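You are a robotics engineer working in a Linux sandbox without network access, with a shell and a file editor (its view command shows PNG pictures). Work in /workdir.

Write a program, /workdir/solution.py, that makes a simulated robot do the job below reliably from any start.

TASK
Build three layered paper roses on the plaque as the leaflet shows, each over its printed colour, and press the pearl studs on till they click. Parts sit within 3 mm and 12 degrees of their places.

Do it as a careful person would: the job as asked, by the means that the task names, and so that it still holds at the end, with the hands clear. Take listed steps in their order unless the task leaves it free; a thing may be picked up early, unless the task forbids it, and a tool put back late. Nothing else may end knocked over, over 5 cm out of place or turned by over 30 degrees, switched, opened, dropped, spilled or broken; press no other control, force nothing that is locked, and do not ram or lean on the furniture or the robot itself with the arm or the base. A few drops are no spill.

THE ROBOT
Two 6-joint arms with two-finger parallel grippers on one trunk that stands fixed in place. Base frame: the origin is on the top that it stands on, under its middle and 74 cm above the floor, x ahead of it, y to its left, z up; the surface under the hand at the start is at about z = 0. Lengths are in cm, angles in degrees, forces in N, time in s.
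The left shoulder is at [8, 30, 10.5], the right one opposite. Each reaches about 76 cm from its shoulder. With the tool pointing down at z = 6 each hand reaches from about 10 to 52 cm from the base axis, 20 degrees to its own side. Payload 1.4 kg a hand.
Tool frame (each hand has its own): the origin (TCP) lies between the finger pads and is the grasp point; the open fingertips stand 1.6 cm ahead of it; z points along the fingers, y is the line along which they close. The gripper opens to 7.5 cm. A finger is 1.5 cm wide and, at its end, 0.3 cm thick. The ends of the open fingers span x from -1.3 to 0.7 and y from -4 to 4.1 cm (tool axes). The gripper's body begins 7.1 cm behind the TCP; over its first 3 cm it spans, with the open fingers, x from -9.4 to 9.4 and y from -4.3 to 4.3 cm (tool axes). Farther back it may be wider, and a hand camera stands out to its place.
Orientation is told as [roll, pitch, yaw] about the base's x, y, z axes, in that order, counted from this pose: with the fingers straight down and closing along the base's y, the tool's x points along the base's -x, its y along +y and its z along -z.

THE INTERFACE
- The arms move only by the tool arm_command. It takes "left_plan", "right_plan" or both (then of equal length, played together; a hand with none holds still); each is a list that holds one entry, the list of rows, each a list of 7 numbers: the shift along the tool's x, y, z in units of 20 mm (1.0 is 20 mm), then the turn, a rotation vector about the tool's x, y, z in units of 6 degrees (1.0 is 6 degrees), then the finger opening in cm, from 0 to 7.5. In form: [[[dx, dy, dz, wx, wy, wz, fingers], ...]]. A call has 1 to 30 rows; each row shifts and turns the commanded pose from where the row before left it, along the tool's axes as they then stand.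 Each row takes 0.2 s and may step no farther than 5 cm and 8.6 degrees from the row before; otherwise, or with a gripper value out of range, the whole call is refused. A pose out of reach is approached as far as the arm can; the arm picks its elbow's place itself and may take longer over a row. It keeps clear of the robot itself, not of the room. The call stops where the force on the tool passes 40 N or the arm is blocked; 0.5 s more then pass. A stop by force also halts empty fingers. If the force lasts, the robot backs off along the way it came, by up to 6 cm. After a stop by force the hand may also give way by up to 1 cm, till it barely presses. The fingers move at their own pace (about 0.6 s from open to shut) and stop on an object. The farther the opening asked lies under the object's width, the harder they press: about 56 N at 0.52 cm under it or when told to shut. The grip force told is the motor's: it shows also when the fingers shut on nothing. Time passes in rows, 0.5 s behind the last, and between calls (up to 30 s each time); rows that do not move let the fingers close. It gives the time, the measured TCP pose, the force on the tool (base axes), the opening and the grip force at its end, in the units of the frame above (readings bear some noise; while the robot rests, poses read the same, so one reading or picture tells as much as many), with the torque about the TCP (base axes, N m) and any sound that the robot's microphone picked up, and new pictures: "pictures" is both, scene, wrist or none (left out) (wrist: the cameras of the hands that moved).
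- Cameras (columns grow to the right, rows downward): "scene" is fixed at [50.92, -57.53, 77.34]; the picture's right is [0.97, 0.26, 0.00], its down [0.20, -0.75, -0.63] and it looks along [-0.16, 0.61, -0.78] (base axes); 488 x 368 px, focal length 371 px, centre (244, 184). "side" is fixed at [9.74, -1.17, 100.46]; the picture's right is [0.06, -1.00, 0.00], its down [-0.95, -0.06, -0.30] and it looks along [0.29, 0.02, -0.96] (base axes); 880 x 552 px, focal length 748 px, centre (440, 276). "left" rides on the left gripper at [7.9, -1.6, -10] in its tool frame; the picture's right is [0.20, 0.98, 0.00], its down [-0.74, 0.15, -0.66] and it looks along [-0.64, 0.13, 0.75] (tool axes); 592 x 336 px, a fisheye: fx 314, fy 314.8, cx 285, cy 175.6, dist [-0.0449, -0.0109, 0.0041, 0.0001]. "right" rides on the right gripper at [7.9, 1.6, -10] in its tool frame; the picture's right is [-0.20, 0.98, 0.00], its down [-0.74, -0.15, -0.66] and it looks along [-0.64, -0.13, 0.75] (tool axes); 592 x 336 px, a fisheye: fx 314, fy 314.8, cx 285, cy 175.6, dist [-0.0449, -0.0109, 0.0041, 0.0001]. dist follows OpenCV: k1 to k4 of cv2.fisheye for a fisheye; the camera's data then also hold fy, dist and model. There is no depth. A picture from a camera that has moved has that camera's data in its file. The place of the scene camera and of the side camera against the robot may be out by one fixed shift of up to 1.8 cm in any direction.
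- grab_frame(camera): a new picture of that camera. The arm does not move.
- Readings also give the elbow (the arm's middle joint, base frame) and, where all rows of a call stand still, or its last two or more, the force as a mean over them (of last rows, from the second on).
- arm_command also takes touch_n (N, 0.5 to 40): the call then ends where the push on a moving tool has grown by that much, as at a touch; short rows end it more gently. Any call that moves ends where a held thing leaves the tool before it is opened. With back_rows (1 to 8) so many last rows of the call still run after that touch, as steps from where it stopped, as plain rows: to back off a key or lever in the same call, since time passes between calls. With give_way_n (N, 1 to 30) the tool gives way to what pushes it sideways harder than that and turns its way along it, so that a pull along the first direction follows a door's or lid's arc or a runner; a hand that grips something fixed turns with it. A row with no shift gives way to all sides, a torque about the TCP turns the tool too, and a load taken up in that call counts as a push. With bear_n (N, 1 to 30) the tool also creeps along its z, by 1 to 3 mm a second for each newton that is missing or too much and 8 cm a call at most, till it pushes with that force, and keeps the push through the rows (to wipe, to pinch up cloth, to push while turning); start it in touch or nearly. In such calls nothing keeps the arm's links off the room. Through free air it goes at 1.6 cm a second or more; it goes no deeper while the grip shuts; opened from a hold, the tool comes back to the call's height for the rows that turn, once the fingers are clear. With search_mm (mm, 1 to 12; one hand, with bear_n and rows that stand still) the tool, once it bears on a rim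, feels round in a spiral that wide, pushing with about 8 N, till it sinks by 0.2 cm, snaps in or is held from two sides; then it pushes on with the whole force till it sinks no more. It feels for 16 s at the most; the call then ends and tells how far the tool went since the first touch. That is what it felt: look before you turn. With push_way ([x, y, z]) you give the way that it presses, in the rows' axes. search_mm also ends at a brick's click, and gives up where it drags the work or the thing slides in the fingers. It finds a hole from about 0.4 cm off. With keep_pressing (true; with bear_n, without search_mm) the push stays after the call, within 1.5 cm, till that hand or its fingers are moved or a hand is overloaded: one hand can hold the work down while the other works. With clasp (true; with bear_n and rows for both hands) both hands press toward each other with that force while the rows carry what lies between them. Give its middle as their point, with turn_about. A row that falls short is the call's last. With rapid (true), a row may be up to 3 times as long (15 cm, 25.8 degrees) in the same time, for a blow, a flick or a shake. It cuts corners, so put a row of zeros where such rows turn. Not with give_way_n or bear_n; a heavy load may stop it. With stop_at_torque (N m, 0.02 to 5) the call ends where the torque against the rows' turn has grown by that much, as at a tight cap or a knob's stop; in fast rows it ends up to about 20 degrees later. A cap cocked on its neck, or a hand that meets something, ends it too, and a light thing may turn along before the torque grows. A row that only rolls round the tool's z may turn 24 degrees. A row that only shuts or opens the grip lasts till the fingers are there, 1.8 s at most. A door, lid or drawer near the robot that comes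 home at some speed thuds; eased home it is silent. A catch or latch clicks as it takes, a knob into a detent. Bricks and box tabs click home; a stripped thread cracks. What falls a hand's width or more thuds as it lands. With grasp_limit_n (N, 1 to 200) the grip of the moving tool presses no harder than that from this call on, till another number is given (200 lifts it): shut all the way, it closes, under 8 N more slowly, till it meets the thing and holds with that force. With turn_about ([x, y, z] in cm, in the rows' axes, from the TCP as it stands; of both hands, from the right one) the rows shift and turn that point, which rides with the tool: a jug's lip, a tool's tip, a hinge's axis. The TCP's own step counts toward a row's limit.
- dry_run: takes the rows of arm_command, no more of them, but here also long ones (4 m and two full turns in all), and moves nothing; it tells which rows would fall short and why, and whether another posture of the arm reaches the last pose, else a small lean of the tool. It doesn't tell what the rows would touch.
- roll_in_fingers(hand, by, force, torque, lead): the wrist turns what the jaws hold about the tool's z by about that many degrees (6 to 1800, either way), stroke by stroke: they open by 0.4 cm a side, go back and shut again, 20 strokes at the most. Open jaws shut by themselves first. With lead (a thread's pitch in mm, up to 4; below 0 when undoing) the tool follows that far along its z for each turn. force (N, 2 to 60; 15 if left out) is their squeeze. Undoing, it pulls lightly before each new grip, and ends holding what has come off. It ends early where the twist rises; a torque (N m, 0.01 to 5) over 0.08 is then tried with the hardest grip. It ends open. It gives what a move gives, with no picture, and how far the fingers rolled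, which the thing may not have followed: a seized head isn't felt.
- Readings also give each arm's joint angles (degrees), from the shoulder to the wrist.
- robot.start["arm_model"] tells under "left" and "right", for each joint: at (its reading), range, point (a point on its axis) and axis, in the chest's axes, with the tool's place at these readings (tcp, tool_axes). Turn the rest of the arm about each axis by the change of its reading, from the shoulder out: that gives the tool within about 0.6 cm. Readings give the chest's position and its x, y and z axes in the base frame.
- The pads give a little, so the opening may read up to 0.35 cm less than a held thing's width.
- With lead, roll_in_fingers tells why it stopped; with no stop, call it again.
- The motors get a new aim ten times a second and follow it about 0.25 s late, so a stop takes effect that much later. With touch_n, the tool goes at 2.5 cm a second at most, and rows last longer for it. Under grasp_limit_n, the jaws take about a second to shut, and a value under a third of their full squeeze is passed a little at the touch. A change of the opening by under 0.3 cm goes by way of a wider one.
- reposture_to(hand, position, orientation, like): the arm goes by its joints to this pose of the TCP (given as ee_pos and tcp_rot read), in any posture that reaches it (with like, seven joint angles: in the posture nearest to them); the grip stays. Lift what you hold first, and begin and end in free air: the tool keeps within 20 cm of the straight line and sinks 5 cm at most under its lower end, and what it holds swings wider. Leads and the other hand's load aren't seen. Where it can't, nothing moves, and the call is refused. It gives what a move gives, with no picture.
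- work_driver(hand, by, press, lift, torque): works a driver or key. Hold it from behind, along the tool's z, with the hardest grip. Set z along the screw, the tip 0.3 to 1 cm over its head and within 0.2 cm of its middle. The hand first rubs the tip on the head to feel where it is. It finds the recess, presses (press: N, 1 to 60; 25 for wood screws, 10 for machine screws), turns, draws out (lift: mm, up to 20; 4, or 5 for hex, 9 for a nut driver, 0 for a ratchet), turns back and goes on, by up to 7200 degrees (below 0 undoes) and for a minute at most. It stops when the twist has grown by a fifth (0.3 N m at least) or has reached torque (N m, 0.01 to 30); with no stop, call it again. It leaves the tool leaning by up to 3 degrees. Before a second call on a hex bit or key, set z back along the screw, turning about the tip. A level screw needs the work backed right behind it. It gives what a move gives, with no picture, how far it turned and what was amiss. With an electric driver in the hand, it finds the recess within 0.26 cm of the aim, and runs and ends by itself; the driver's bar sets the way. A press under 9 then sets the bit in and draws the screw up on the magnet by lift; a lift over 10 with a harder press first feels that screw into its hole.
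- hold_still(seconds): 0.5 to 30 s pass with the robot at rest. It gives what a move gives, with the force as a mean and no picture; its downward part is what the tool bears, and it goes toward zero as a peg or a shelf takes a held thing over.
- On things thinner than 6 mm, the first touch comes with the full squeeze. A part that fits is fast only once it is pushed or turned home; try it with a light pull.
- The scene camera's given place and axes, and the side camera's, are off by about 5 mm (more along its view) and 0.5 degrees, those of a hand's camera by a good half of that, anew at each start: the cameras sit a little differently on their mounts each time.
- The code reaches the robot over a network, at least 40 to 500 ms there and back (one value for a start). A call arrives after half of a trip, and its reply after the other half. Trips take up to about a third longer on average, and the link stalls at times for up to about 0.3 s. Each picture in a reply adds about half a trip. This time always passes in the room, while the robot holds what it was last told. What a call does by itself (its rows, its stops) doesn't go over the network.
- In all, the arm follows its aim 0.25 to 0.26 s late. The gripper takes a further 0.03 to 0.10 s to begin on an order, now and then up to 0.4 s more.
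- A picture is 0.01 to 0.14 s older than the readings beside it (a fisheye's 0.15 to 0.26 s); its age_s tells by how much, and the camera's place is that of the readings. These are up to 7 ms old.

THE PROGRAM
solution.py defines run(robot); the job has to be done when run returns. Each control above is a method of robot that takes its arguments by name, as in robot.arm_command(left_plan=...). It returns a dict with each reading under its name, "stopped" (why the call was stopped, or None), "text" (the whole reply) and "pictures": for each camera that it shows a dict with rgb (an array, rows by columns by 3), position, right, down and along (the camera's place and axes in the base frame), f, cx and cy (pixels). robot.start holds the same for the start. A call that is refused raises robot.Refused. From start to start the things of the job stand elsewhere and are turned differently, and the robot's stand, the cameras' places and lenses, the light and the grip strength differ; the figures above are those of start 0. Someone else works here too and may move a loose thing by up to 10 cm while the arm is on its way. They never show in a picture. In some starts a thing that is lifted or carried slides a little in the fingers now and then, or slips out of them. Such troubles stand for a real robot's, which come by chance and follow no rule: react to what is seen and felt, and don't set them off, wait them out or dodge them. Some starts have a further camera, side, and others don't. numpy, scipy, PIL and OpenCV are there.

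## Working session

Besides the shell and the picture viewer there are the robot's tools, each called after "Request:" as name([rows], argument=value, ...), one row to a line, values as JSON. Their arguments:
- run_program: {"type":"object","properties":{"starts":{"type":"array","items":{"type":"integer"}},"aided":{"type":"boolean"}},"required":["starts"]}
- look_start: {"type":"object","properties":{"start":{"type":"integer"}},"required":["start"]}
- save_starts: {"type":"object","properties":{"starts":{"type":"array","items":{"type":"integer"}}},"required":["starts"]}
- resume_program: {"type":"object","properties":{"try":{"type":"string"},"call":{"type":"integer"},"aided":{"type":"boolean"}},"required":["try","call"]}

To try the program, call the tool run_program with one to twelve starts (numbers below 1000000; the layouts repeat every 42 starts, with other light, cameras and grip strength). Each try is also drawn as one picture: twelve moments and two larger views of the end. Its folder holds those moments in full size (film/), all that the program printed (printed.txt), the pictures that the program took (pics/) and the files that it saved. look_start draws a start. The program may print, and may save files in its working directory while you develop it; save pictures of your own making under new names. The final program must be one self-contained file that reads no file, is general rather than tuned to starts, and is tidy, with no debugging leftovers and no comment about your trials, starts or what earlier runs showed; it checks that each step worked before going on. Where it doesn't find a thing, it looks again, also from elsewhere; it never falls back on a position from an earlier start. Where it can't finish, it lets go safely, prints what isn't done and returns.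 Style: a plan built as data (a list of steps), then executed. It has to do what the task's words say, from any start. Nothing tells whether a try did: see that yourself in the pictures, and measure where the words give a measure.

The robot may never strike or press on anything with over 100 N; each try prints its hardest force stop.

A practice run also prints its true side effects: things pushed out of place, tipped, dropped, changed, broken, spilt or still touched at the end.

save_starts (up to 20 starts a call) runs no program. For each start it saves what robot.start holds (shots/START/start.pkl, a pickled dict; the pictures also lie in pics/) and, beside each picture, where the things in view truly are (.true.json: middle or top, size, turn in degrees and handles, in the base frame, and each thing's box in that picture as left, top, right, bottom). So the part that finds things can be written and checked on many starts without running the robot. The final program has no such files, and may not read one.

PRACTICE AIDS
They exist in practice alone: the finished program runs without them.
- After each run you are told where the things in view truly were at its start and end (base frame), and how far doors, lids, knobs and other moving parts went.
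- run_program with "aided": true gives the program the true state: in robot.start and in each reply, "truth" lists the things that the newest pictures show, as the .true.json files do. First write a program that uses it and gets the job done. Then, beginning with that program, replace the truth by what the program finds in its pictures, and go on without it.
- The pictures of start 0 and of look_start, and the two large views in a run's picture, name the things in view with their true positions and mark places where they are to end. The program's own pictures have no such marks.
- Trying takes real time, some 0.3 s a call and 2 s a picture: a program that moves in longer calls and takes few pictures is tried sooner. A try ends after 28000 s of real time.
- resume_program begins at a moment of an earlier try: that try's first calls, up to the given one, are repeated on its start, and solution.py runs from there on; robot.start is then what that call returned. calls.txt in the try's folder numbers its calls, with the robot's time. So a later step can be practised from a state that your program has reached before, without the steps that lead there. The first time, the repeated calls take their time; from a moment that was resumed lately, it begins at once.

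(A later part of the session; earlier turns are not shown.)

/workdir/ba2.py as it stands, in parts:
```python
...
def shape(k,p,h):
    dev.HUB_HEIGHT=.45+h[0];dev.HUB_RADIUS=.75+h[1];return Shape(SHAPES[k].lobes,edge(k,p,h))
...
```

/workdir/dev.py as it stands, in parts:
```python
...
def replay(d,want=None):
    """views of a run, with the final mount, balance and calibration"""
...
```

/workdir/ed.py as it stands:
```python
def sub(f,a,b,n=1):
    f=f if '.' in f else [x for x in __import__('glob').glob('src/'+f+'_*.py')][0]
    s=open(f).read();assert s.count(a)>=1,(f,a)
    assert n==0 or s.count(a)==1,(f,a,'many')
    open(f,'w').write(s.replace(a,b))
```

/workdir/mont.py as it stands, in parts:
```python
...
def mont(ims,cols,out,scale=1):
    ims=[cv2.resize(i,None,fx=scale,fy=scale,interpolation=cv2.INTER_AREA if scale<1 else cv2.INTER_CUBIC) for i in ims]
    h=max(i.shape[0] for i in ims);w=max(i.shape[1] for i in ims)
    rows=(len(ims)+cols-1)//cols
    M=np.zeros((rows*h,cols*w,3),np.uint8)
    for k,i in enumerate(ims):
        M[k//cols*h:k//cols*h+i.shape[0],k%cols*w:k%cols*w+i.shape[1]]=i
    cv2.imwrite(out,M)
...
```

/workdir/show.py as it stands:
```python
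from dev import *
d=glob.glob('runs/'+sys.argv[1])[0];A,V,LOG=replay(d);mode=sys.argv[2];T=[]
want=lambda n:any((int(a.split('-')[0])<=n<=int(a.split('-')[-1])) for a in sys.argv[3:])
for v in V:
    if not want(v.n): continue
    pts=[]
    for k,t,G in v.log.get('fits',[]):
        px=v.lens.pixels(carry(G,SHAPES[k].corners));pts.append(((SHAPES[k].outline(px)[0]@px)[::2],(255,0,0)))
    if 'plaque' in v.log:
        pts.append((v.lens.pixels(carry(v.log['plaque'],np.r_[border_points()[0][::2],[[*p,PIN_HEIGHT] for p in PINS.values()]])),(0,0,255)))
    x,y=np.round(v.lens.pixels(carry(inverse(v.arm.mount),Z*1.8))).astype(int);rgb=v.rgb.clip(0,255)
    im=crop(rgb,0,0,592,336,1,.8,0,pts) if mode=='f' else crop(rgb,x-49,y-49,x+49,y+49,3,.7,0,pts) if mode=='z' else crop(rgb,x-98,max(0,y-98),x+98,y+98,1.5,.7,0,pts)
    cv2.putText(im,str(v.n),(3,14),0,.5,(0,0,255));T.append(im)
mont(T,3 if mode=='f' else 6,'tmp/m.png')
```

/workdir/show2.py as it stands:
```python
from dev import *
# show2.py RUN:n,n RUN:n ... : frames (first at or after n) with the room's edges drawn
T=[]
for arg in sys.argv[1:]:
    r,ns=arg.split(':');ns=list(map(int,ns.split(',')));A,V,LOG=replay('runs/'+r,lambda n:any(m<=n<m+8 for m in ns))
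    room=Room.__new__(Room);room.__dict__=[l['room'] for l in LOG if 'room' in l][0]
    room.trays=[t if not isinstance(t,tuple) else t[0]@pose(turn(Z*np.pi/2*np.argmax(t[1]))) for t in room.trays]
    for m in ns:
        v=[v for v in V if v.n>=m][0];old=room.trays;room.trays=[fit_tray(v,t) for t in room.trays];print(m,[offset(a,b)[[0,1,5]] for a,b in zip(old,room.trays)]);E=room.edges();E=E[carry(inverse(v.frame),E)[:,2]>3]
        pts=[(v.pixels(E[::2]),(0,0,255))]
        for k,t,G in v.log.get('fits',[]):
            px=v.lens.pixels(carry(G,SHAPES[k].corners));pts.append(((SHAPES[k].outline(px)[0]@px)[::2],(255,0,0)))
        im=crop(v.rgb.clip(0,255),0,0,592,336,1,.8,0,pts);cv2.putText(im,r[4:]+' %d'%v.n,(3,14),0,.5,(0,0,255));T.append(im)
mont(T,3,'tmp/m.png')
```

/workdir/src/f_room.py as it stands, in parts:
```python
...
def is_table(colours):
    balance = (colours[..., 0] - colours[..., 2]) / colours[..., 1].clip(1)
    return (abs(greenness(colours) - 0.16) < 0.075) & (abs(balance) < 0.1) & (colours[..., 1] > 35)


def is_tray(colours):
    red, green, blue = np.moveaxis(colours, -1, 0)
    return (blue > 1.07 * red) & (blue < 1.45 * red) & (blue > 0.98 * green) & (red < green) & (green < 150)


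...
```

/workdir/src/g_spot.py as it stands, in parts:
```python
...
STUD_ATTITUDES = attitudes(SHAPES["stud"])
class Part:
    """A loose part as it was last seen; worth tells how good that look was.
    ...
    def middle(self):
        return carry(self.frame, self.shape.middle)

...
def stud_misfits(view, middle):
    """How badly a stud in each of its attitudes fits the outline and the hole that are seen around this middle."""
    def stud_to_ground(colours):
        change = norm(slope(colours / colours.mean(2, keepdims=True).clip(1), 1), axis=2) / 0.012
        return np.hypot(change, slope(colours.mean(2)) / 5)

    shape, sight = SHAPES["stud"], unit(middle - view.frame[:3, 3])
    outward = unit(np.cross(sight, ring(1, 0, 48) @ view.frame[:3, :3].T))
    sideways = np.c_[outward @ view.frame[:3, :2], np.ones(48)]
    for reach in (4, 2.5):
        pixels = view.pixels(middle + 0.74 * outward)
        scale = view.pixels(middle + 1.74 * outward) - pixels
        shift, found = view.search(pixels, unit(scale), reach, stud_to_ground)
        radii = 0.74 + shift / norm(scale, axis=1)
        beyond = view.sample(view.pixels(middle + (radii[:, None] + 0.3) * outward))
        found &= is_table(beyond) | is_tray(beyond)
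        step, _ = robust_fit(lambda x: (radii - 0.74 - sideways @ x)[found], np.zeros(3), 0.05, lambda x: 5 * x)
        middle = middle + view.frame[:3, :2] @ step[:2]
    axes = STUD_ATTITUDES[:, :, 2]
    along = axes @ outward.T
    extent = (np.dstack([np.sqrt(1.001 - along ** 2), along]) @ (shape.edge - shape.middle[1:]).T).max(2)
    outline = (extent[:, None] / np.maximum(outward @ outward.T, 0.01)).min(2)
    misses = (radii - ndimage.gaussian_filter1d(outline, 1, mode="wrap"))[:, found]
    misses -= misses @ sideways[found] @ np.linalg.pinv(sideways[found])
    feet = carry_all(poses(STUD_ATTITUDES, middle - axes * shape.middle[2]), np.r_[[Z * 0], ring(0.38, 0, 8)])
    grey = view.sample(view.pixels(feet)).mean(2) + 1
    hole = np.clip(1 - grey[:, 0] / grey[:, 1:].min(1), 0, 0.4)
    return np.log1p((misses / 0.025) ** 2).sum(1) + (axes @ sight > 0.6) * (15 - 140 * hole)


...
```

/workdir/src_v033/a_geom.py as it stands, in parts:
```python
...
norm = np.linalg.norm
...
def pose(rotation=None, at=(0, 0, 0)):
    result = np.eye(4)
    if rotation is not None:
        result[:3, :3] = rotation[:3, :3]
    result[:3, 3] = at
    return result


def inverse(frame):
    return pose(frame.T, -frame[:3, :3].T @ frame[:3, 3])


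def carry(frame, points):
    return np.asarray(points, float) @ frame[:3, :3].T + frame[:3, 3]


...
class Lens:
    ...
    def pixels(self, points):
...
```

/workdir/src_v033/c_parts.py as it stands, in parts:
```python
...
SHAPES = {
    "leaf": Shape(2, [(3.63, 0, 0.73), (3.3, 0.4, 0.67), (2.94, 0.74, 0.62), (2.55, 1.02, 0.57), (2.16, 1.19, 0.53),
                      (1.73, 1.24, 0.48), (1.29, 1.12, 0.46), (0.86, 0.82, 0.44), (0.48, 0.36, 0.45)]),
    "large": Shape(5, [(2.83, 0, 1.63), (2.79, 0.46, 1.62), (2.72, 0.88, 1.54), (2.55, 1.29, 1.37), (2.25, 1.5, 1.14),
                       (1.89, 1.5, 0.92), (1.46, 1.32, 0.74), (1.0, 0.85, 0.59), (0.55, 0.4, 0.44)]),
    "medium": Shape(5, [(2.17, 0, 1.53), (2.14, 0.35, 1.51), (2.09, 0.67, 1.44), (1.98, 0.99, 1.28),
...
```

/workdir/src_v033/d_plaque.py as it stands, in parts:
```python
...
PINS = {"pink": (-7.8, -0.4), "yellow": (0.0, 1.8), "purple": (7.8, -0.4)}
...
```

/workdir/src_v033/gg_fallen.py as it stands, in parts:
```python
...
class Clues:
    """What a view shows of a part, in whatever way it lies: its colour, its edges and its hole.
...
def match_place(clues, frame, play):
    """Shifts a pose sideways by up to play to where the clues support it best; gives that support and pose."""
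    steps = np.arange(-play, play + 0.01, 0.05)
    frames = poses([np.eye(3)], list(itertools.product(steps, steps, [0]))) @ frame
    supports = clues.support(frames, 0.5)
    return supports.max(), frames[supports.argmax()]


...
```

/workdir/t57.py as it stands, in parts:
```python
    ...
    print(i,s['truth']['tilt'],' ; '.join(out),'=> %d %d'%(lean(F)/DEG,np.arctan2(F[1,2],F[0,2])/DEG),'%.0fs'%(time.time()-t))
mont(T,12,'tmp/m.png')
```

```bash
cd /workdir && cat > t60.py <<'EOF'
from dev import *
T=[];R=[]
for d in sorted(glob.glob('runs/034*')):
    A,V,LOG=replay(d)
    for v in V:
        for (k,t,G),(_,_,e,sp,re,q) in zip(v.log.get('fits',[]),v.log.get('fitargs',[])):
            if k=='stud' and len(re)==5 and v.n>690 and norm(G[:3,3])<24:
                F=v.frame@G;m=stud_misfits(v,carry(F,SHAPES[k].middle));dm=m[0]-m[STUD_ATTITUDES[:,2,2]<.4].min()
                c=v.pixels(carry(F,SHAPES[k].middle));im=cv2.resize(cv2.getRectSubPix(np.clip(255*(v.rgb.clip(0)/255)**.8,0,255).astype(np.uint8)[...,::-1].copy(),(45,45),tuple(c)),(130,130),interpolation=cv2.INTER_CUBIC)
                cv2.putText(im,'%s %d'%(d[-2:],v.n),(2,12),0,.45,(255,0,0));cv2.putText(im,'%.2f %.0f'%(q,dm),(2,126),0,.45,(0,0,255) if dm>12 or q<=.5 else (0,90,0));R.append((dm,q,im))
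R.sort(key=lambda r:-r[0]-100*(r[1]<=.5));print(len(R),np.round([r[0] for r in R]).astype(int))
mont([r[2] for r in R[:70]],14,'tmp/m.png')
EOF
rm -f tmp/m.png; python t60.py
```

```text
121 [ 42  23  63  52  50  50  49  49  48  48  46  46  46  44  42  41  40  40  40  39  37  37  36  35  35  34  32  32  31  29  27  26  26  26  24  23  23  22  22  21  19  19  16  15  15  14  14  13  13
  10  10  10   9   8   8   8   8   8   7   7   6   6   5   5   5   4   4   3   3   2   2   2   2   2   2   2   2   1   1   1   1   1   1   1   1   0   0   0   0   0   0   0   0   0  -1  -1  -1  -1
  -2  -2  -2  -2  -2  -2  -2  -3  -3  -4  -4  -5  -5  -6  -6  -6  -6  -7  -8  -8  -8 -11 -13]
```

View /workdir/tmp/m.png

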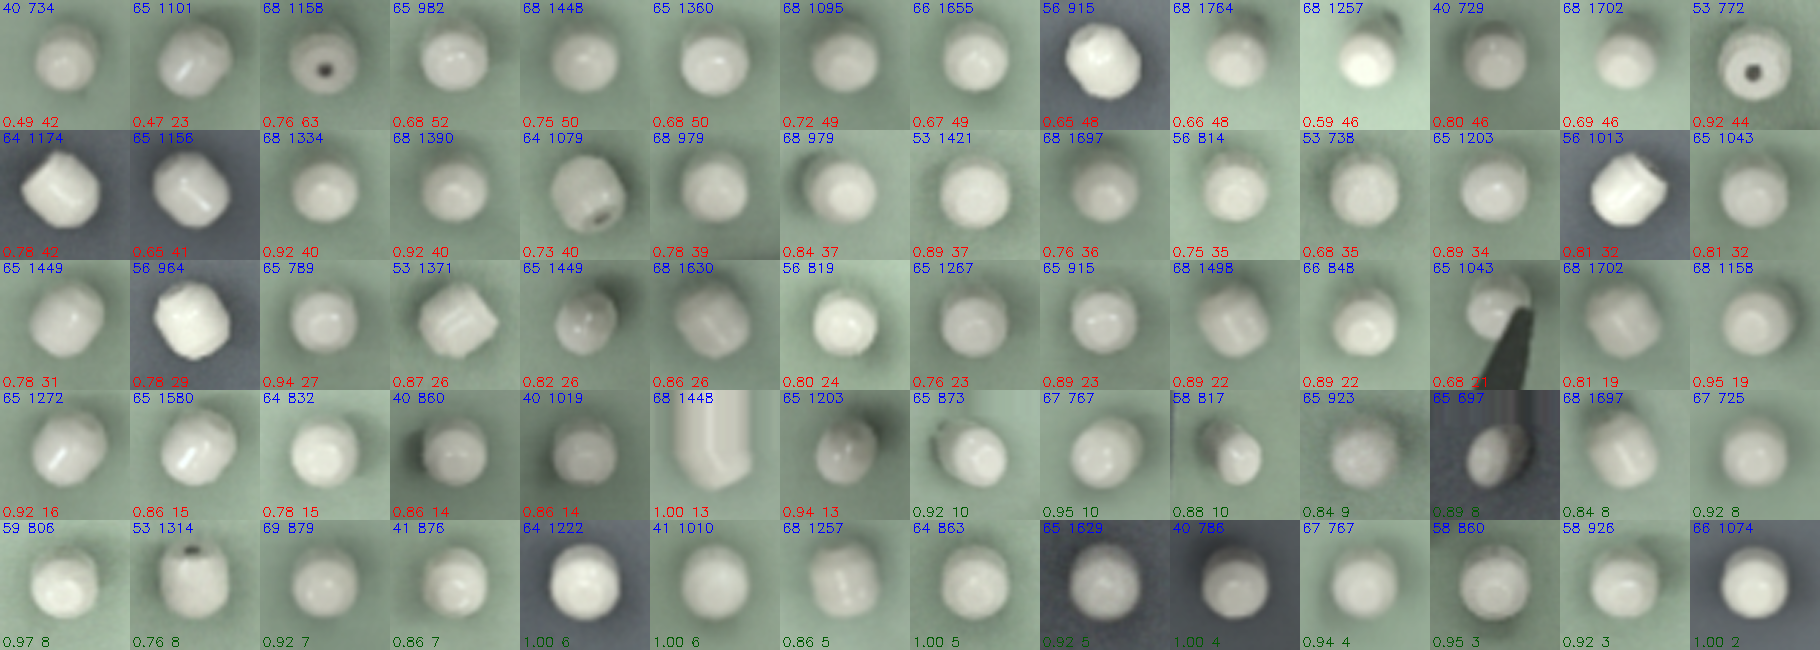

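```bash
cd /workdir && cat > tmp/p.py <<'EOF'
import sys; sys.path.insert(0,'/workdir')
from ed import sub
sub('src/g_spot.py','''        found &= is_table(beyond) | is_tray(beyond)
''','''        found &= is_table(beyond) & (outward[:, 2] > 0.45 * outward[:, 2].min()) | is_tray(beyond)
''')
sub('src/g_spot.py','''    """How badly a stud in each of its attitudes fits the outline and the hole that are seen around this middle."""
''','''    """How badly a stud in each of its attitudes fits the outline and the hole that are seen around this middle.

    On the pale table its lower edge fades into its shadow and is left out.
    """
''')
EOF
python tmp/p.py; rm -f tmp/m.png; python t60.py; cp tmp/m.png tmp/m1.png; sed -n '/MOUNT stud yellow/,$p' runs/034_start66/trace.txt | grep -v " rim \|  down\|dry_run" | sed 's/array//; s/  */ /g; s/stud pearl//; s/true.*//' | cut -c1-110 | head -24; sed -n '/^def find_plaque/,/^def calibrate/p' src/d_plaque.py; sed -n 1,62p src/d_plaque.py
```

```text
121 [26 16 48 44 42 42 41 32 29 28 23 22 22 21 20 20 19 19 18 16 16 13 13 12 10  8  8  7  7  6  6  5  5  5  5  4  4  4  4  2  2  2  2  2  2  2  2  2  2  1  1  1  1  1  0  0  0  0  0  0  0  0  0  0 -1 -1
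 -1 -1 -1 -2 -2 -2 -2 -2 -2 -2 -2 -3 -3 -3 -3 -3 -3 -4 -4 -4 -4 -4 -5 -5 -5 -5 -5 -5 -6 -6 -6 -6 -6 -6 -6 -7 -7 -7 -7 -7 -7 -7 -7 -7 -8 -8 -8 -8 -8 -8 -8 -9 -9 -9 -9]
#843 MOUNT stud yellow
#844 choose right cost 0.7 tilt 0 spin 80 direct 1 1.4 [ 50.38 -17.01 -0.02] lean 0
#849 choose right cost 0.6 tilt -0 spin 86 direct 1 1.4 [47.31 -5.86 0.00] lean 0
#854 choose right cost 0.6 tilt -0 spin 86 direct 1 1.4 [47.13 -5.57 0.01] lean 0
#863 held [-0.03 -0.03 2.38] lean 0 z 0.03 1.0 1.25
#865 held [-0.03 -0.03 2.38] lean 6 z 6.06 0.95 1.23
#869 held [-0.03 -0.03 2.38] lean 0 z 6.24 0.47 1.23
#869 tip [-2.09 -1.45 -2.17] sd [ 0.06 0.01 0.03] 
#872 over [34 19 94 69 0 -4]
#873 held [-0.03 -0.03 2.38] lean 1 z 4.91 0.9 1.23
#873 tip [ 0.09 -0.01 -0.87] sd [ 0.11 0.01 0.03] 
#877 held [-0.03 -0.03 2.38] lean 1 z 4.46 0.95 1.23
#877 tip [-0.11 -0.14 -0.40] sd [ 0.11 0.01 0.03] 
#880 held [-0.03 -0.03 2.38] lean 2 z 3.94 1.0 1.23
#880 !! track_plaque the plaque isn't where it was
#886 held [-0.03 -0.03 2.38] lean 1 z 6.39 1.0 1.23
#892 set down [ 31.83 -28.01 0.40] tool lean 0 part lean 1 [ 5.00 8.00 103.00 69.00 -2.00 -3.00] None
#893 choose right cost 0.0 tilt 0 spin -3 direct 1 1.4 [ 31.83 -28.01 0.40] lean 0
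#898 choose right cost 0.0 tilt -0 spin -3 direct 1 1.4 [ 31.93 -28.07 0.41] lean 0
#905 held [ 0.02 -0.01 2.29] lean 0 z 0.43 1.0 1.25
#907 held [ 0.02 -0.01 2.29] lean 0 z 6.34 0.95 1.25
#911 held [ 0.02 -0.01 2.29] lean 0 z 6.50 0.5 1.25
#911 tip [-2.44 -1.25 -2.45] sd [ 0.06 0.01 0.03] 
#914 over [34 20 92 71 -1 -4]
def find_plaque(view, guesses, bare, spread, reaches):
    """The best fit from these rough poses: the pose in the camera frame and its spread, or None."""
    best, most = None, 0
    for guess in guesses:
        seen, left, matches = fit_plaque(view, inverse(view.frame) @ guess, spread, bare, reaches)
        on_border = (abs(matches[:, :2]) == BORDER_HALF).any(1).sum()
        visible = view.shows(view.lens.pixels(carry(seen, border_points()[0]))).sum()
        if on_border > max(14, 0.55 * visible) and len(matches) > most:
            best, most = (seen, left), len(matches)
    return best


def calibrate(arms, sightings):


# ---------------------------------------------------------------- the plaque

# The plaque's frame lies in the middle of its top face, x along it and the writing toward -y.
PLAQUE_HALF = np.array([12.5, 6.5])
PLAQUE_TOP = 1.6
BORDER_HALF = np.array([11.27, 5.28])
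PINS = {"pink": (-7.8, -0.4), "yellow": (0.0, 1.8), "purple": (7.8, -0.4)}
PIN_HEIGHT = 2.45
PRINTED_ROSE = np.array([2.08, 2.04, 1.91, 1.89, 2.04, 2.07, 2.00, 1.95, 1.90, 1.99, 2.09, 2.04,
                         1.96, 1.92, 2.01, 2.11, 2.04, 2.00, 1.97, 2.00, 2.04, 2.10, 2.02, 1.87,
                         2.01, 2.07, 2.03, 2.00, 1.97, 1.97, 2.00, 2.08, 2.06, 1.91, 1.94, 1.99])
PRINT = Shape(0, [(PRINTED_ROSE.max(), 0), (0.2, PIN_HEIGHT)])

# From the leaflet: how each layer is turned on the plaque, in degrees.
LEAF_TURNS = {"pink": 55, "yellow": 10, "purple": -55}
PETAL_TURNS = {"large": 36, "medium": 0, "small": 36, "stud": 0}


def seat(kind, colour):
    """A part's final pose on the plaque."""
    degrees = LEAF_TURNS[colour] if kind == "leaf" else PETAL_TURNS[kind]
    return pose(turn(Z * degrees * DEG), [*PINS[colour], HUB_HEIGHT * list(SHAPES).index(kind)])


def on_tip(kind, colour):
    """That pose, lifted to the tip of the pin."""
    return pose(seat(kind, colour), [*PINS[colour], PIN_HEIGHT])


def tint_of(kind, colour):
    return {"leaf": "green", "stud": "pearl"}.get(kind, colour)


def border_points():
    points, tangents = [], []
    for along, count in ((0, 44), (1, 20)):
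        for side in (-1, 1):
            line = np.zeros((count, 3))
            line[:, along] = np.linspace(-1, 1, count) * (BORDER_HALF[along] - 0.5)
            line[:, 1 - along] = side * BORDER_HALF[1 - along]
            points += list(line)
            tangents += [np.eye(3)[along]] * count
    return np.array(points), np.array(tangents)


def rose_points(colour):
    rim = ring(PRINTED_ROSE, 0, len(PRINTED_ROSE))
    return rim + [*PINS[colour], 0], unit(np.roll(rim, 1, 0) - np.roll(rim, -1, 0))


def gold_line(colours):
    smooth = ndimage.gaussian_filter1d(colours, 0.6 / STEP, axis=1)
    left, right = beside(smooth, -3.5), beside(smooth, 3.5)
    paper = (left + right) / 2 + 1
    dip = 1 - smooth / paper
    plain = (saturation(left) < 0.25) & (saturation(right) < 0.25) & (abs(left - right).sum(2) < 0.15 * paper.sum(2))
    return dip[..., 2] / 0.06 * plain * (dip[..., 2] - dip[..., 0] > 0.02)


def ink_to_paper(colours):
```

View /workdir/tmp/m1.png

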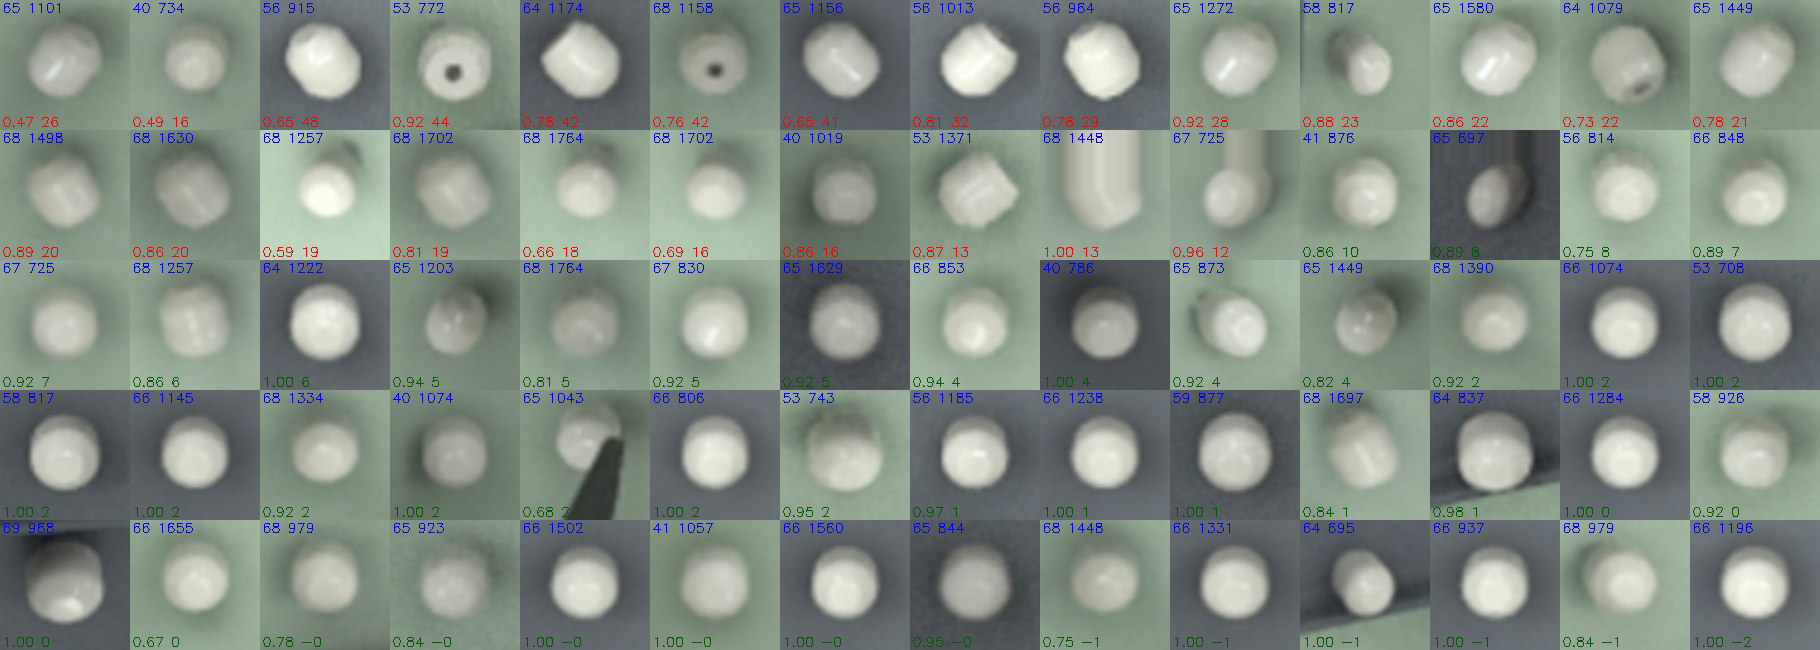

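```bash
cd /workdir && sed -n 62,112p src/d_plaque.py; rm -f tmp/m.png; python show.py 034_start66 f 869-880; python -c "
import cv2;i=cv2.imread('tmp/m.png');cv2.imwrite('tmp/m.png',cv2.vconcat([i[:336,:1184],cv2.hconcat([i[:336,1184:],i[336:672,:592]])]))"; cat runs/034*/trace.txt | grep -o "sd \[.*\] true" | tr -d '[]' | awk '{m=($2>$3)?$2:$3; h[m]++} END{for(k in h) printf "%s:%d ", k,h[k]}' | tr ' ' '\n' | sort | tr '\n' ' '
```

```text
def ink_to_paper(colours):
    inside, outside = beside(colours, -2.5), beside(colours, 3)
    fits = (saturation(inside) > 0.22) & (saturation(outside) < 0.2) & (outside.sum(2) > inside.sum(2))
    return -slope(saturation(colours)) / 0.03 * fits


def fit_plaque(view, plaque, spread, bare, reaches):
    """Fits the plaque's pose in the camera frame to its border line and its bare printed roses.

    spread is the covariance of a step from the expected pose. Gives the pose, its new spread and the matches.
    """
    features = [(*border_points(), gold_line)] + [(*rose_points(colour), ink_to_paper) for colour in bare]
    step, stiffness = np.zeros(6), np.linalg.inv(np.linalg.cholesky(spread))
    for reach in reaches:
        frame, matches = nudged(plaque, step), []
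        for points, tangents, strength in features:
            pixels, normals = edge_normals(view.lens, carry(frame, points), tangents @ frame[:3, :3].T)
            shift, found = view.search(pixels, normals, reach, strength)
            matches.append(np.c_[points, pixels + normals * shift[:, None], normals][found])
        matches = np.concatenate(matches)

        def misfit(x):
            pixels = view.lens.pixels(carry(nudged(plaque, x), matches[:, :3]))
            return ((pixels - matches[:, 3:5]) * matches[:, 5:]).sum(1)

        step, information = robust_fit(misfit, step, max(0.7, reach / 5), lambda x: stiffness @ x)
    return nudged(plaque, step), np.linalg.inv(information), matches[abs(misfit(step)) < 1]


def spot_plaque(view, heights):
    """Rough poses of the plaque, from pairs of roses, printed or this high, that lie as far apart as its pins."""
    roses = []
    for colour in PINS:
        level = PLAQUE_TOP + heights[colour]
        for patch in patches(view, colour):
            rim = view.on_level(cv2.convexHull(patch.astype(np.int32))[:, 0], level)[:, :2].astype(np.float32)
            middle, radius = cv2.minEnclosingCircle(rim)
            around = view.pixels(ring(radius + 1.0, level) + [*middle, 0])[None]
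            paper = tinted(view.sample(around), "pearl")[view.shows(around)]
            if 0.9 < radius < 4.5 and len(paper) and paper.mean() > 0.3:
                roses.append((colour, np.array(middle)))
    guesses = []
    for (first, here), (second, there) in itertools.combinations(roses, 2):
        seen, printed = there - here, np.subtract(PINS[second], PINS[first])
        if first != second and 0.8 < norm(seen) / norm(printed) < 1.25:
            turned = turn(Z * (np.arctan2(*seen[::-1]) - np.arctan2(*printed[::-1])))
            eye = view.frame[:3, 3]
            pin = eye + (np.r_[here, PLAQUE_TOP] - eye) * norm(printed) / norm(seen)
            guesses.append(pose(turned, pin - turned @ [*PINS[first], 0]))
    return guesses

0.01:526 0.02:175 0.03:163 0.04:135 0.05:20 0.06:27 0.07:13 0.08:4 0.10:5 0.11:39 
```

View /workdir/tmp/m.png

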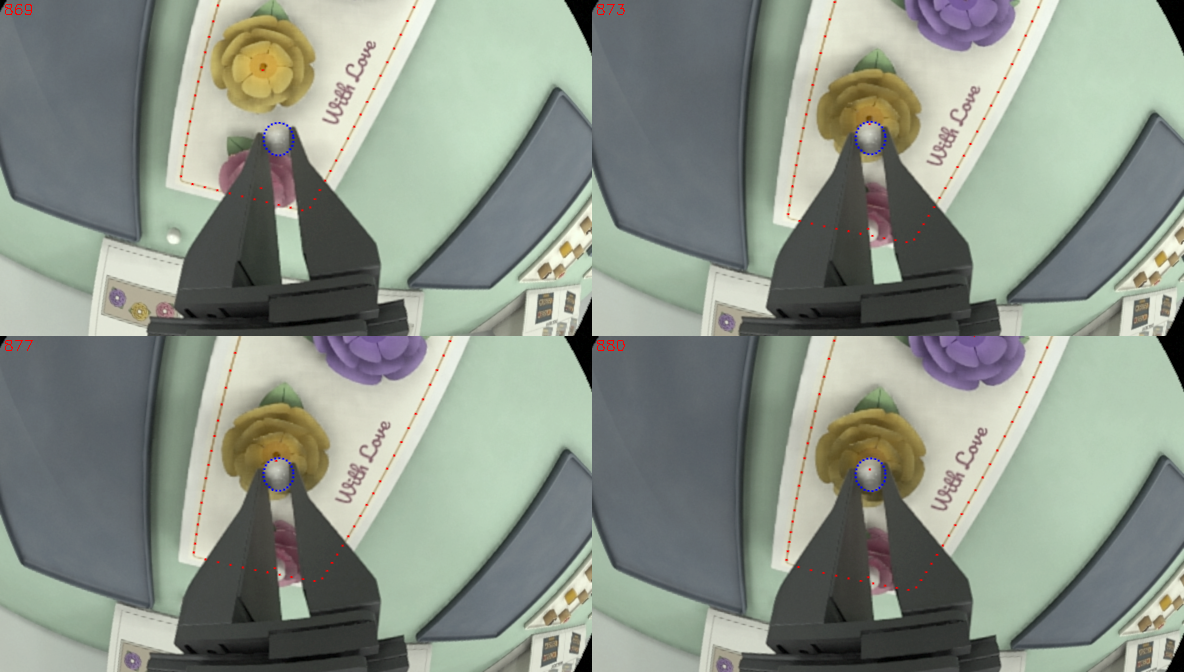

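```bash
cd /workdir && cat > t61.py <<'EOF'
from dev import *
import re,collections
H=collections.defaultdict(list)
for d in sorted(glob.glob('runs/034*')):
    A,V,LOG=replay(d)
    for v in V:
        if 'psd' in v.log and 'held' in v.log:
            T=inverse(v.log['plaque'])@inverse(v.arm.mount);c=min(PINS,key=lambda c:norm(T[:2,3]-PINS[c]))
            if T[2,3]<7.5 and v.log['held'][0]!='leaf':
                a=np.degrees(np.arctan2(T[1,0],T[0,0]));H[c,int(round(a/15)*15)].append(v.log['psd'][:2].max())
    L=open(d+'/trace.txt').read().split('\n')
    for l0,l in zip(L,L[1:]):
        m=re.match(r'#(\d+)\s+EXAMINE stud.*array\(\[(.*?)\]\), (\d+)',l)
        if m and not (d[-2:]=='53' and 850<int(m[1])<1250):
            n=int(m[1]);mid=np.array(eval(m[2]));k=l0.count("'")//2;vs=[v for v in V if v.n<=n][-k:]
            st=Part('stud','pearl',pose(at=mid-SHAPES['stud'].middle),1);C=[Clues(v,st.shape,'pearl') for v in vs]
            pl=[match_place(c,st.frame,1.2) for c in C];M=[stud_misfits(c.view,carry(f,st.shape.middle))*(s>.6) for c,(s,f) in zip(C,pl)]
            S=sum(M);up=STUD_ATTITUDES[:,2,2];j=np.argmin(S+1000*(up>.3))
            print(d[-2:],n,mid.round(1),'was',m[3],'now',round(np.degrees(np.arccos(up[j]))),'gain/view %.0f'%((S[0]-S[j])/k),[round(x[0]-x[j]) for x in M])
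for c in PINS: print(c,' '.join('%d:%.2f'%(a,max(H[c,a])) for a in range(-180,181,15) if H[c,a]))
EOF
python t61.py
```

```text
40 988 [22.5  9.3  1.1] was 0 now 75 gain/view -13 [-18, -10, -18, -7, -12, -15]
40 1043 [22.2  7.9  1. ] was 0 now 75 gain/view -9 [-21, 3, -18, -1, -8, -11]
40 1145 [45.8 19.5  1. ] was 0 now 106 gain/view -5 [-21, -1, 9, -6]/workdir/t61.py:19: RuntimeWarning: invalid value encountered in arccos
  print(d[-2:],n,mid.round(1),'was',m[3],'now',round(np.degrees(np.arccos(up[j]))),'gain/view %.0f'%((S[0]-S[j])/k),[round(x[0]-x[j]) for x in M])
Traceback (most recent call last):
  File "/workdir/t61.py", line 19, in <module>
    print(d[-2:],n,mid.round(1),'was',m[3],'now',round(np.degrees(np.arccos(up[j]))),'gain/view %.0f'%((S[0]-S[j])/k),[round(x[0]-x[j]) for x in M])
                                                 ~~~~~^^^^^^^^^^^^^^^^^^^^^^^^^^^^^^
ValueError: cannot convert float NaN to integer
```

```bash
cd /workdir && sed -i 's/up=STUD_ATTITUDES\[:,2,2\];/up=STUD_ATTITUDES[:,2,2].clip(-1,1);/' t61.py && python t61.py | tail -n +4
```

```text
53 846 [ 36.5 -43.2   1.1] was 0 now 180 gain/view -17 [-14, -18, -17, -17]
53 1279 [ 36.6 -16.6   0.7] was 172 now 172 gain/view 31 [12, 42, 34, 38]
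53 1340 [ 39.8 -15.7   0.7] was 96 now 86 gain/view 9 [21, -4, 25, -6]
53 1387 [ 40.8 -17.2   0.7] was 73 now 73 gain/view 16 [15, 26, 12, 12]
53 1437 [ 39.3 -19.8   0.7] was 115 now 113 gain/view -5 [-4, -1, -5, -12]
56 877 [ 24.2 -22.8   0.7] was 109 now 76 gain/view 7 [-19, 6, -6, 21, 18, 23]
56 931 [ 39.4 -37.5   1.1] was 81 now 81 gain/view 39 [18, 60, 44, 33]
56 980 [ 35.8 -41.1   1.1] was 89 now 89 gain/view 29 [24, 18, 35, 36]
56 1029 [ 36.1 -41.3   1.1] was 74 now 74 gain/view 29 [25, 32, 28, 31]
56 1154 [ 46.4 -12.9   1. ] was 0 now 76 gain/view -3 [-20, 8, 3, -2]
64 1040 [ 18.6 -42.1   0.7] was 76 now 107 gain/view 2 [6, 0, 0, 0]
64 1103 [21.6 -9.4  0.9] was 142 now 142 gain/view 28 [38, 43, 20, 5, 50, 11]
64 1139 [21.6 -9.4  1. ] was 133 now 136 gain/view 30 [33, 48, -1, 39]
64 1190 [ 37.9 -29.8   1.1] was 78 now 78 gain/view 33 [27, 41, 32, 30]
65 1006 [21.3 15.   1.2] was 0 now 76 gain/view -3 [17, -2, -15, -19, 1]
65 1063 [18.1  6.   1.1] was 145 now 125 gain/view -12 [-9, -10, -10, -20, -13]
65 1121 [18.1  1.9  1. ] was 123 now 131 gain/view -6 [-4, -13, -12, 1, -3]
65 1172 [33.8 33.8  1.1] was 82 now 82 gain/view 42 [32, 45, 65, 26]
65 1230 [15.9 -3.   0.9] was 0 now 129 gain/view -5 [-7, -8, -4, -10, -9, 6]
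65 1292 [18.   2.2  1.1] was 120 now 74 gain/view -7 [12, -12, -14, -9, -14]
65 1330 [18.   2.   0.9] was 0 now 127 gain/view -12 [-14, -11, -15, -8, -10]
65 1380 [17.9  6.   1.2] was 145 now 131 gain/view -8 [-12, -17, -9, -11, 10]
65 1418 [17.9  6.   1.1] was 145 now 119 gain/view -8 [-4, -3, -16, -10, -7]
65 1476 [15.9 -4.1  1.1] was 77 now 103 gain/view 3 [16, 0, 8, 3, -6, -5]
65 1596 [ 12.  -10.4   0.7] was 77 now 77 gain/view 8 [8, 20, 3, 3]
66 1674 [22.3  2.1  1.1] was 0 now 121 gain/view -7 [-11, -10, 7, -15]
68 1065 [25.7 -3.2  0.9] was 0 now 125 gain/view 0 [-8, -2, 10, 2]
68 1122 [23.9  1.7  0.7] was 123 now 123 gain/view 6 [-1, -14, 14, 16, 10, 9]
68 1222 [18.6  1.2  0.7] was 180 now 180 gain/view 36 [42, 42, 27, 34]
68 1294 [22.1 -3.9  1.1] was 0 now 130 gain/view -11 [-18, -5, -12, -7, -6, -17]
68 1354 [21.9 -2.   1.1] was 0 now 75 gain/view -2 [-7, -9, 0, 9]
68 1410 [22.  -2.   1.2] was 0 now 78 gain/view -1 [-16, -9, 0, 19]
68 1464 [22.1 -2.   1. ] was 112 now 116 gain/view -0 [-20, 22, 1, -3]
68 1552 [20.1  2.6  1. ] was 90 now 90 gain/view 19 [20, 15, 19, 26, 15]
68 1591 [20.2  2.4  1. ] was 100 now 106 gain/view 14 [24, 18, -4, 20, 15]
68 1657 [20.1  2.5  1. ] was 81 now 90 gain/view 11 [15, 19, 5, 26, 11, -8]
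68 1726 [15.7 -3.8  0.7] was 88 now 88 gain/view 12 [21, 12, 22, 0, 9, 9]
pink -165:0.02 -150:0.01 -135:0.01 -120:0.02 -105:0.02 -90:0.03 -75:0.01 -60:0.04 -45:0.03 -30:0.04 -15:0.04 15:0.04 30:0.03 60:0.01 90:0.01 105:0.03 120:0.02
yellow -165:0.11 -150:0.08 -135:0.04 -120:0.02 -105:0.05 -90:0.04 -75:0.05 -60:0.04 -45:0.04 -30:0.08 0:0.07 15:0.50 30:0.50 60:0.04 75:0.01 90:0.02 105:0.02 150:0.04
purple -180:0.05 -165:0.04 -135:0.04 -120:0.05 -105:0.03 -75:0.02 -60:0.02 -45:0.01 -30:0.01 -15:0.01 0:0.02 15:0.50 30:0.01 45:0.01 60:0.01 90:0.02 105:0.04 120:0.04 150:0.03 180:0.03
```

```bash
cd /workdir && sed -n 1,145p src/f_room.py
```

```text
# ---------------------------------------------------------------- the room

CELL = 0.5
MAP_X, MAP_Y = np.arange(-8, 82, CELL), np.arange(-90, 90, CELL)
MAP = np.dstack([*np.meshgrid(MAP_X, MAP_Y, indexing="ij"), np.zeros((len(MAP_X), len(MAP_Y)))])
STAND_SLOPE, STAND_HEIGHT, STAND_DEPTH = 63 * DEG, 28, 16
TRAVEL_HEIGHT, CLUTTER_HEIGHT = 6.8, 2
TRAY_HALF, TRAY_FLOOR, TRAY_RIM = np.array([15, 9.5]), 0.4, 1.2
BASE_PLATE_HALF = np.array([3.7, 10])

# Balls (x, y, z, radius) that cover the gripper's body and its camera, in the tool frame.
HAND_BALLS = np.array([(x, y, -9.3, 2.3) for x in (-7.2, -4.2, -1.2) for y in (-2.8, 0, 2.8)]
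                      + [(-8.6, y, -7.9, 1.2) for y in (-3.5, -1.2, 1.2, 3.5)]
                      + [(8.2, y, -10.3, 2.8) for y in (-1.8, 1.8)] + [(3.5, 0, -11.5, 2.5), (-4.4, 0, -12.5, 3.6)])


def cells(points):
    rows = np.round((np.asarray(points)[..., :2] - MAP[0, 0, :2]) / CELL).astype(int)
    return tuple(np.moveaxis(np.clip(rows, 0, np.subtract(MAP.shape[:2], 1)), -1, 0))


def is_table(colours):
    balance = (colours[..., 0] - colours[..., 2]) / colours[..., 1].clip(1)
    return (abs(greenness(colours) - 0.16) < 0.075) & (abs(balance) < 0.1) & (colours[..., 1] > 35)


def is_tray(colours):
    red, green, blue = np.moveaxis(colours, -1, 0)
    return (blue > 1.07 * red) & (blue < 1.45 * red) & (blue > 0.98 * green) & (red < green) & (green < 150)


def rectangle(half, height):
    corners = np.array([(1, 1), (1, -1), (-1, -1), (-1, 1), (1, 1)]) * half
    line = np.concatenate([np.linspace(a, b, int(norm(a - b) / 0.2)) for a, b in zip(corners, corners[1:])])
    return np.c_[line, np.full(len(line), height)]


def outside(frame, half, points):
    """How far points lie outside of a rectangle; below zero within it."""
    return (abs(carry(inverse(frame), points)[..., :2]) - half).max(-1)


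def find_trays(mask):
    """The pose of each tray on the map."""
    trays = []
    labels, count = ndimage.label(ndimage.binary_opening(mask, np.ones((5, 5))))
    for label in range(1, count + 1):
        middle, size, angle = cv2.minAreaRect(MAP[labels == label][:, :2].astype(np.float32))
        if min(size) > 15:
            trays.append(pose(turn(Z * (angle + 90 * np.argmax(size)) * DEG), [*middle, 0]))
    return trays


def fit_tray(view, tray):
    """A tray's pose, fitted anew to its outline against the table."""
    def tray_to_table(colours):
        inside, beyond = beside(colours, -2.5), beside(colours, 3.5)
        return slope(greenness(colours), 1) / 0.012 * (is_table(beyond) & (inside[..., 2] > inside[..., 0]))

    def moved(x):
        return nudged(tray, [x[0], x[1], 0, 0, 0, x[2]])

    lip, step = rectangle(TRAY_HALF, TRAY_RIM - 0.3)[::2], np.zeros(3)
    lip = lip[(TRAY_HALF - abs(lip[:, :2])).max(1) > 1]
    tangents = np.cross(np.round(lip / [*TRAY_HALF, np.inf] * 0.501), Z) @ tray[:3, :3].T
    for reach in (50, 20, 8, 4):
        pixels, normals = edge_normals(view, carry(moved(step), lip), tangents)
        shift, found = view.search(pixels, normals, reach, tray_to_table)
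        found &= norm(carry(tray, lip) - view.frame[:3, 3], axis=1) < 34

        def misfit(x):
            return (((view.pixels(carry(moved(x), lip)) - pixels) * normals).sum(1) - shift)[found]

        step, _ = robust_fit(misfit, step, max(1.5, reach / 4), lambda x: x / [1, 1, 0.03])
    return moved(step) if (abs(misfit(step)) < 2).sum() > 25 else tray


def finger_points(opening):
    """Points on both fingers, in the tool frame."""
    points = [np.linspace(solid[k], solid[k + 4], 5) for solid in FINGER_SOLIDS for k in range(4)]
    points = np.concatenate(points + [[(0.05, 0, FINGERTIP), (0.05, 0.27, FINGERTIP)]]) + Y * opening / 2
    return np.r_[points, points * [1, -1, 1]]


def drawn_in(joints, share):
    """These joints with the arm drawn some way toward a high, compact posture."""
    return np.r_[joints[0], joints[1:4] + share * (np.radians([5, 88, 80]) - joints[1:4]), joints[4:]]


def most_unlike(choices, count, trait=np.asarray):
    """The first of these choices and those whose trait differs most from it and each other."""
    chosen = choices[:1]
    while len(chosen) < min(count, len(choices)):
        chosen.append(max(choices, key=lambda one: min(norm(trait(one) - trait(other)) for other in chosen)))
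    return chosen


class Room:
    """The table top, the leaflet stands at its back and the wall, as seen from above."""

    def __init__(self, views, bases, plaque):
        table, tray, seen = np.zeros((3, *MAP.shape[:2]))
        for view in views:
            pixels = view.pixels(MAP + Z * 0.6)
            colours = view.sample(pixels, cv2.blur(view.rgb, (3, 3)))
            shown = view.shows(pixels) * (view.frame[2, 3] / norm(MAP - view.frame[:3, 3], axis=2)) ** 4
            table, tray, seen = table + shown * is_table(colours), tray + shown * is_tray(colours), seen + shown
        labels, _ = ndimage.label(ndimage.binary_opening(ndimage.binary_closing(table + tray > 0), iterations=3))
        self.top = ndimage.binary_fill_holes(labels == np.bincount(labels[labels > 0]).argmax())
        self.plaque, self.trays = plaque, find_trays(self.top & (tray > 0.5 * seen))
        known = [outside(*box, MAP) < 1 for box in self.boxes()]
        self.cluttered = ndimage.binary_opening((table < 0.3 * seen) & ~np.any(known, 0), np.ones((12, 12)))
        back = np.where(self.top, MAP[..., 0], 0).max(0)
        back = ndimage.grey_closing(back, 24)
        self.foot = np.percentile(back[back > 30], 15)
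        self.wall = max(self.foot + STAND_DEPTH, np.percentile(back, 90) - 1)
        self.beside_stand = (ndimage.distance_transform_edt(back > self.foot + 4) - 1) * CELL
        self.bases = bases

    def boxes(self):
        return [(self.plaque, PLAQUE_HALF)] + [(tray, TRAY_HALF) for tray in self.trays]

    def floor(self, places):
        """The height of what things at these places lie on."""
        trays = [TRAY_FLOOR * (outside(tray, TRAY_HALF, places) < -0.25) for tray in self.trays]
        return np.max([PLAQUE_TOP * (outside(self.plaque, PLAQUE_HALF, places) < 0), *trays], axis=0)

    def from_edges(self, places):
        """How far places are from the nearest edge of a tray or of the plaque."""
        return np.min([abs(outside(*box, places)) for box in self.boxes()], axis=0)

    def edges(self):
        """Points on the low things that stand on the table."""
        rims = [carry(tray, rectangle(TRAY_HALF - inset, TRAY_RIM)) for tray in self.trays for inset in (0.1, 0.4)]
        others = MAP[self.cluttered & ~ndimage.binary_erosion(self.cluttered)] + Z * CLUTTER_HEIGHT
        plates = [rectangle(BASE_PLATE_HALF, 0.8) + [*base, 0] for base in self.bases]
        pins = carry(self.plaque, [(*pin, PIN_HEIGHT) for pin in PINS.values()])
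        return np.concatenate([*rims, *plates, others, pins, carry(self.plaque, rectangle(PLAQUE_HALF, 0))])

    def gaps(self, points):
        """How far each point is from the stands, the wall and the robot's posts."""
        x, z = points[:, 0], points[:, 2]
        front = (self.foot - x) * np.sin(STAND_SLOPE) + z * np.cos(STAND_SLOPE)
```

```bash
cd /workdir && head -1 runs/034_start53/trace.txt | cut -c1-700; grep -A3 "MOUNT medium" runs/034_start53/trace.txt | grep choose | cut -c1-100; rm -f tmp/m.png; python show2.py 034_start53:708,834,1251; for s in 40 41 56 58 59 64 65 66 67 68 69; do head -1 runs/034_start$s/trace.txt | tr ' ' '\n' | grep ")0.0" | tr '\n' ' '; echo; done; grep -B7 -A3 "can't bring" runs/034_start69/trace.txt | cut -c1-120;  grep -B4 -A1 "plaque isn't where" runs/034_start68/trace.txt | cut -c1-120
```

```text
#63 plaque [33.19 -2.36] -179 foot 54.5 trays 2 la-pu(43,33)0.14 la-pi(30,28)0.14 st-pe(34,-41)0.14 me-pu(44,-38)0.15 st-pe(30,-27)0.14 le-gr(40,14)0.17 sm-pi(31,-16)0.14 st-pe(50,3)0.12 me-pi(23,-25)0.15 me-ye(19,-14)0.16 le-gr(27,7)0.13 le-gr(32,21)0.12 sm-ye(38,-18)0.18 la-ye(16,17)0.13 sm-pu(45,-18)0.14
#393   choose right cost 8.8 tilt 20 spin 8 direct 0 0 [ 23.40 -24.71   0.40] [ 1.77 -1.77  0.00] le
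#398   choose right cost 8.8 tilt 17 spin 8 direct 0 0 [ 23.14 -24.76   0.48] [ 3.75 -6.50  0.00] le
#451   choose right cost 0.4 tilt 10 spin 8 direct 1 4.3 [ 18.43 -13.58   0.01]  lean 0
#456   choose right cost 0.4 tilt 10 spin 8 direct 1 4.3 [ 18.49 -13.42   0.00]  lean 0
#495   choose right cost 0.0 tilt 0 spin -4 direct 1 4.3 [ 43.88 -38.39   0.40]  lean 0
#500   choose right cost 0.2 tilt -0 spin -18 direct 1 4.3 [ 46.25 -39.76   0.39]  lean 1
#505   choose right cost 0.2 tilt -0 spin -18 direct 1 4.3 [ 46.25 -39.84   0.38]  lean 0
708 [array([-2.225,  2.359,  0.09 ]), array([0., 0., 0.])]
834 [array([ 0.092, -0.055,  0.003]), array([0., 0., 0.])]
1251 [array([-1.074,  0.004,  0.003]), array([0., 0., 0.])]
st-pe(37,58)0.09 st-pe(30,5)0.04 
st-pe(-0,25)0.05 st-pe(-1,-28)0.04 st-pe(-5,23)0.02 
st-pe(50,73)0.07 st-pe(56,6)0.02 st-pe(-0,-28)0.02 
st-pe(-6,-22)0.05 la-ye(38,-61)0.04 
st-pe(11,39)0.03 
st-pe(-5,-12)0.05 st-pe(56,-24)0.05 st-pe(18,-41)0.09 st-pe(-0,-28)0.03 st-pe(12,-21)0.08 
st-pe(-2,31)0.05 la-ye(36,-56)0.06 
st-pe(27,38)0.03 st-pe(56,-25)0.04 
st-pe(-1,-31)0.03 
st-pe(25,83)0.03 st-pe(-1,27)0.09 
st-pe(-2,30)0.07 la-ye(37,-56)0.06 st-pe(14,11)0.09 
#618   choose right cost 4.5 tilt -20 spin -13 direct 0 3.1 [ 50.88 -14.63   0.40]  lean 0
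#623   choose right cost 4.5 tilt -10 spin -20 direct 1 3.1 [ 51.08 -14.55   0.43]  lean 2
#627     down [-0.08  0.00 -0.08] 51
#629     down [ 0.02  0.03  0.18] 51
#630     down [ 0.03  0.03  0.17] 51
#632     held [ 0.10  0.02  2.17] lean 3 z 0.47 0.94 3.04
#634     held [ 0.10  0.02  2.17] lean 4 z 6.58 0.92 3.04
#634   !! bring_over_pin the hand can't bring it to the pin as it holds it
#638     held [ 0.10  0.02  2.17] lean 0 z 6.24 0.92 3.04
#645   set down [16.10  3.85 -0.00] tool lean 7 part lean 0 [ 73.00  21.00  86.00  67.00   0.00   7.00] None
#649   choose left cost 0.0 tilt 0 spin -5 direct 1 3.1 [16.10  3.85 -0.00]  lean 0
#586       tip [-0.10  0.02 -0.36] sd [ 0.10  0.01  0.03] true [ 0.00  0.00 -1.55] [3.0, 3.7, -1.4]
#592     held [-0.05 -0.01  2.33] lean 2 z 3.93 0.42 4.24
#592       tip [-0.11  0.06  0.05] sd [ 0.10  0.01  0.03] true [ 0.00  0.00 -1.55] [-4.1, -5.6, -1.0]
#596     held [-0.05 -0.01  2.33] lean 3 z 3.27 0.34 4.24
#596   !! track_plaque the plaque isn't where it was
#602     held [-0.05 -0.01  2.33] lean 0 z 6.20 1.01 4.24
```

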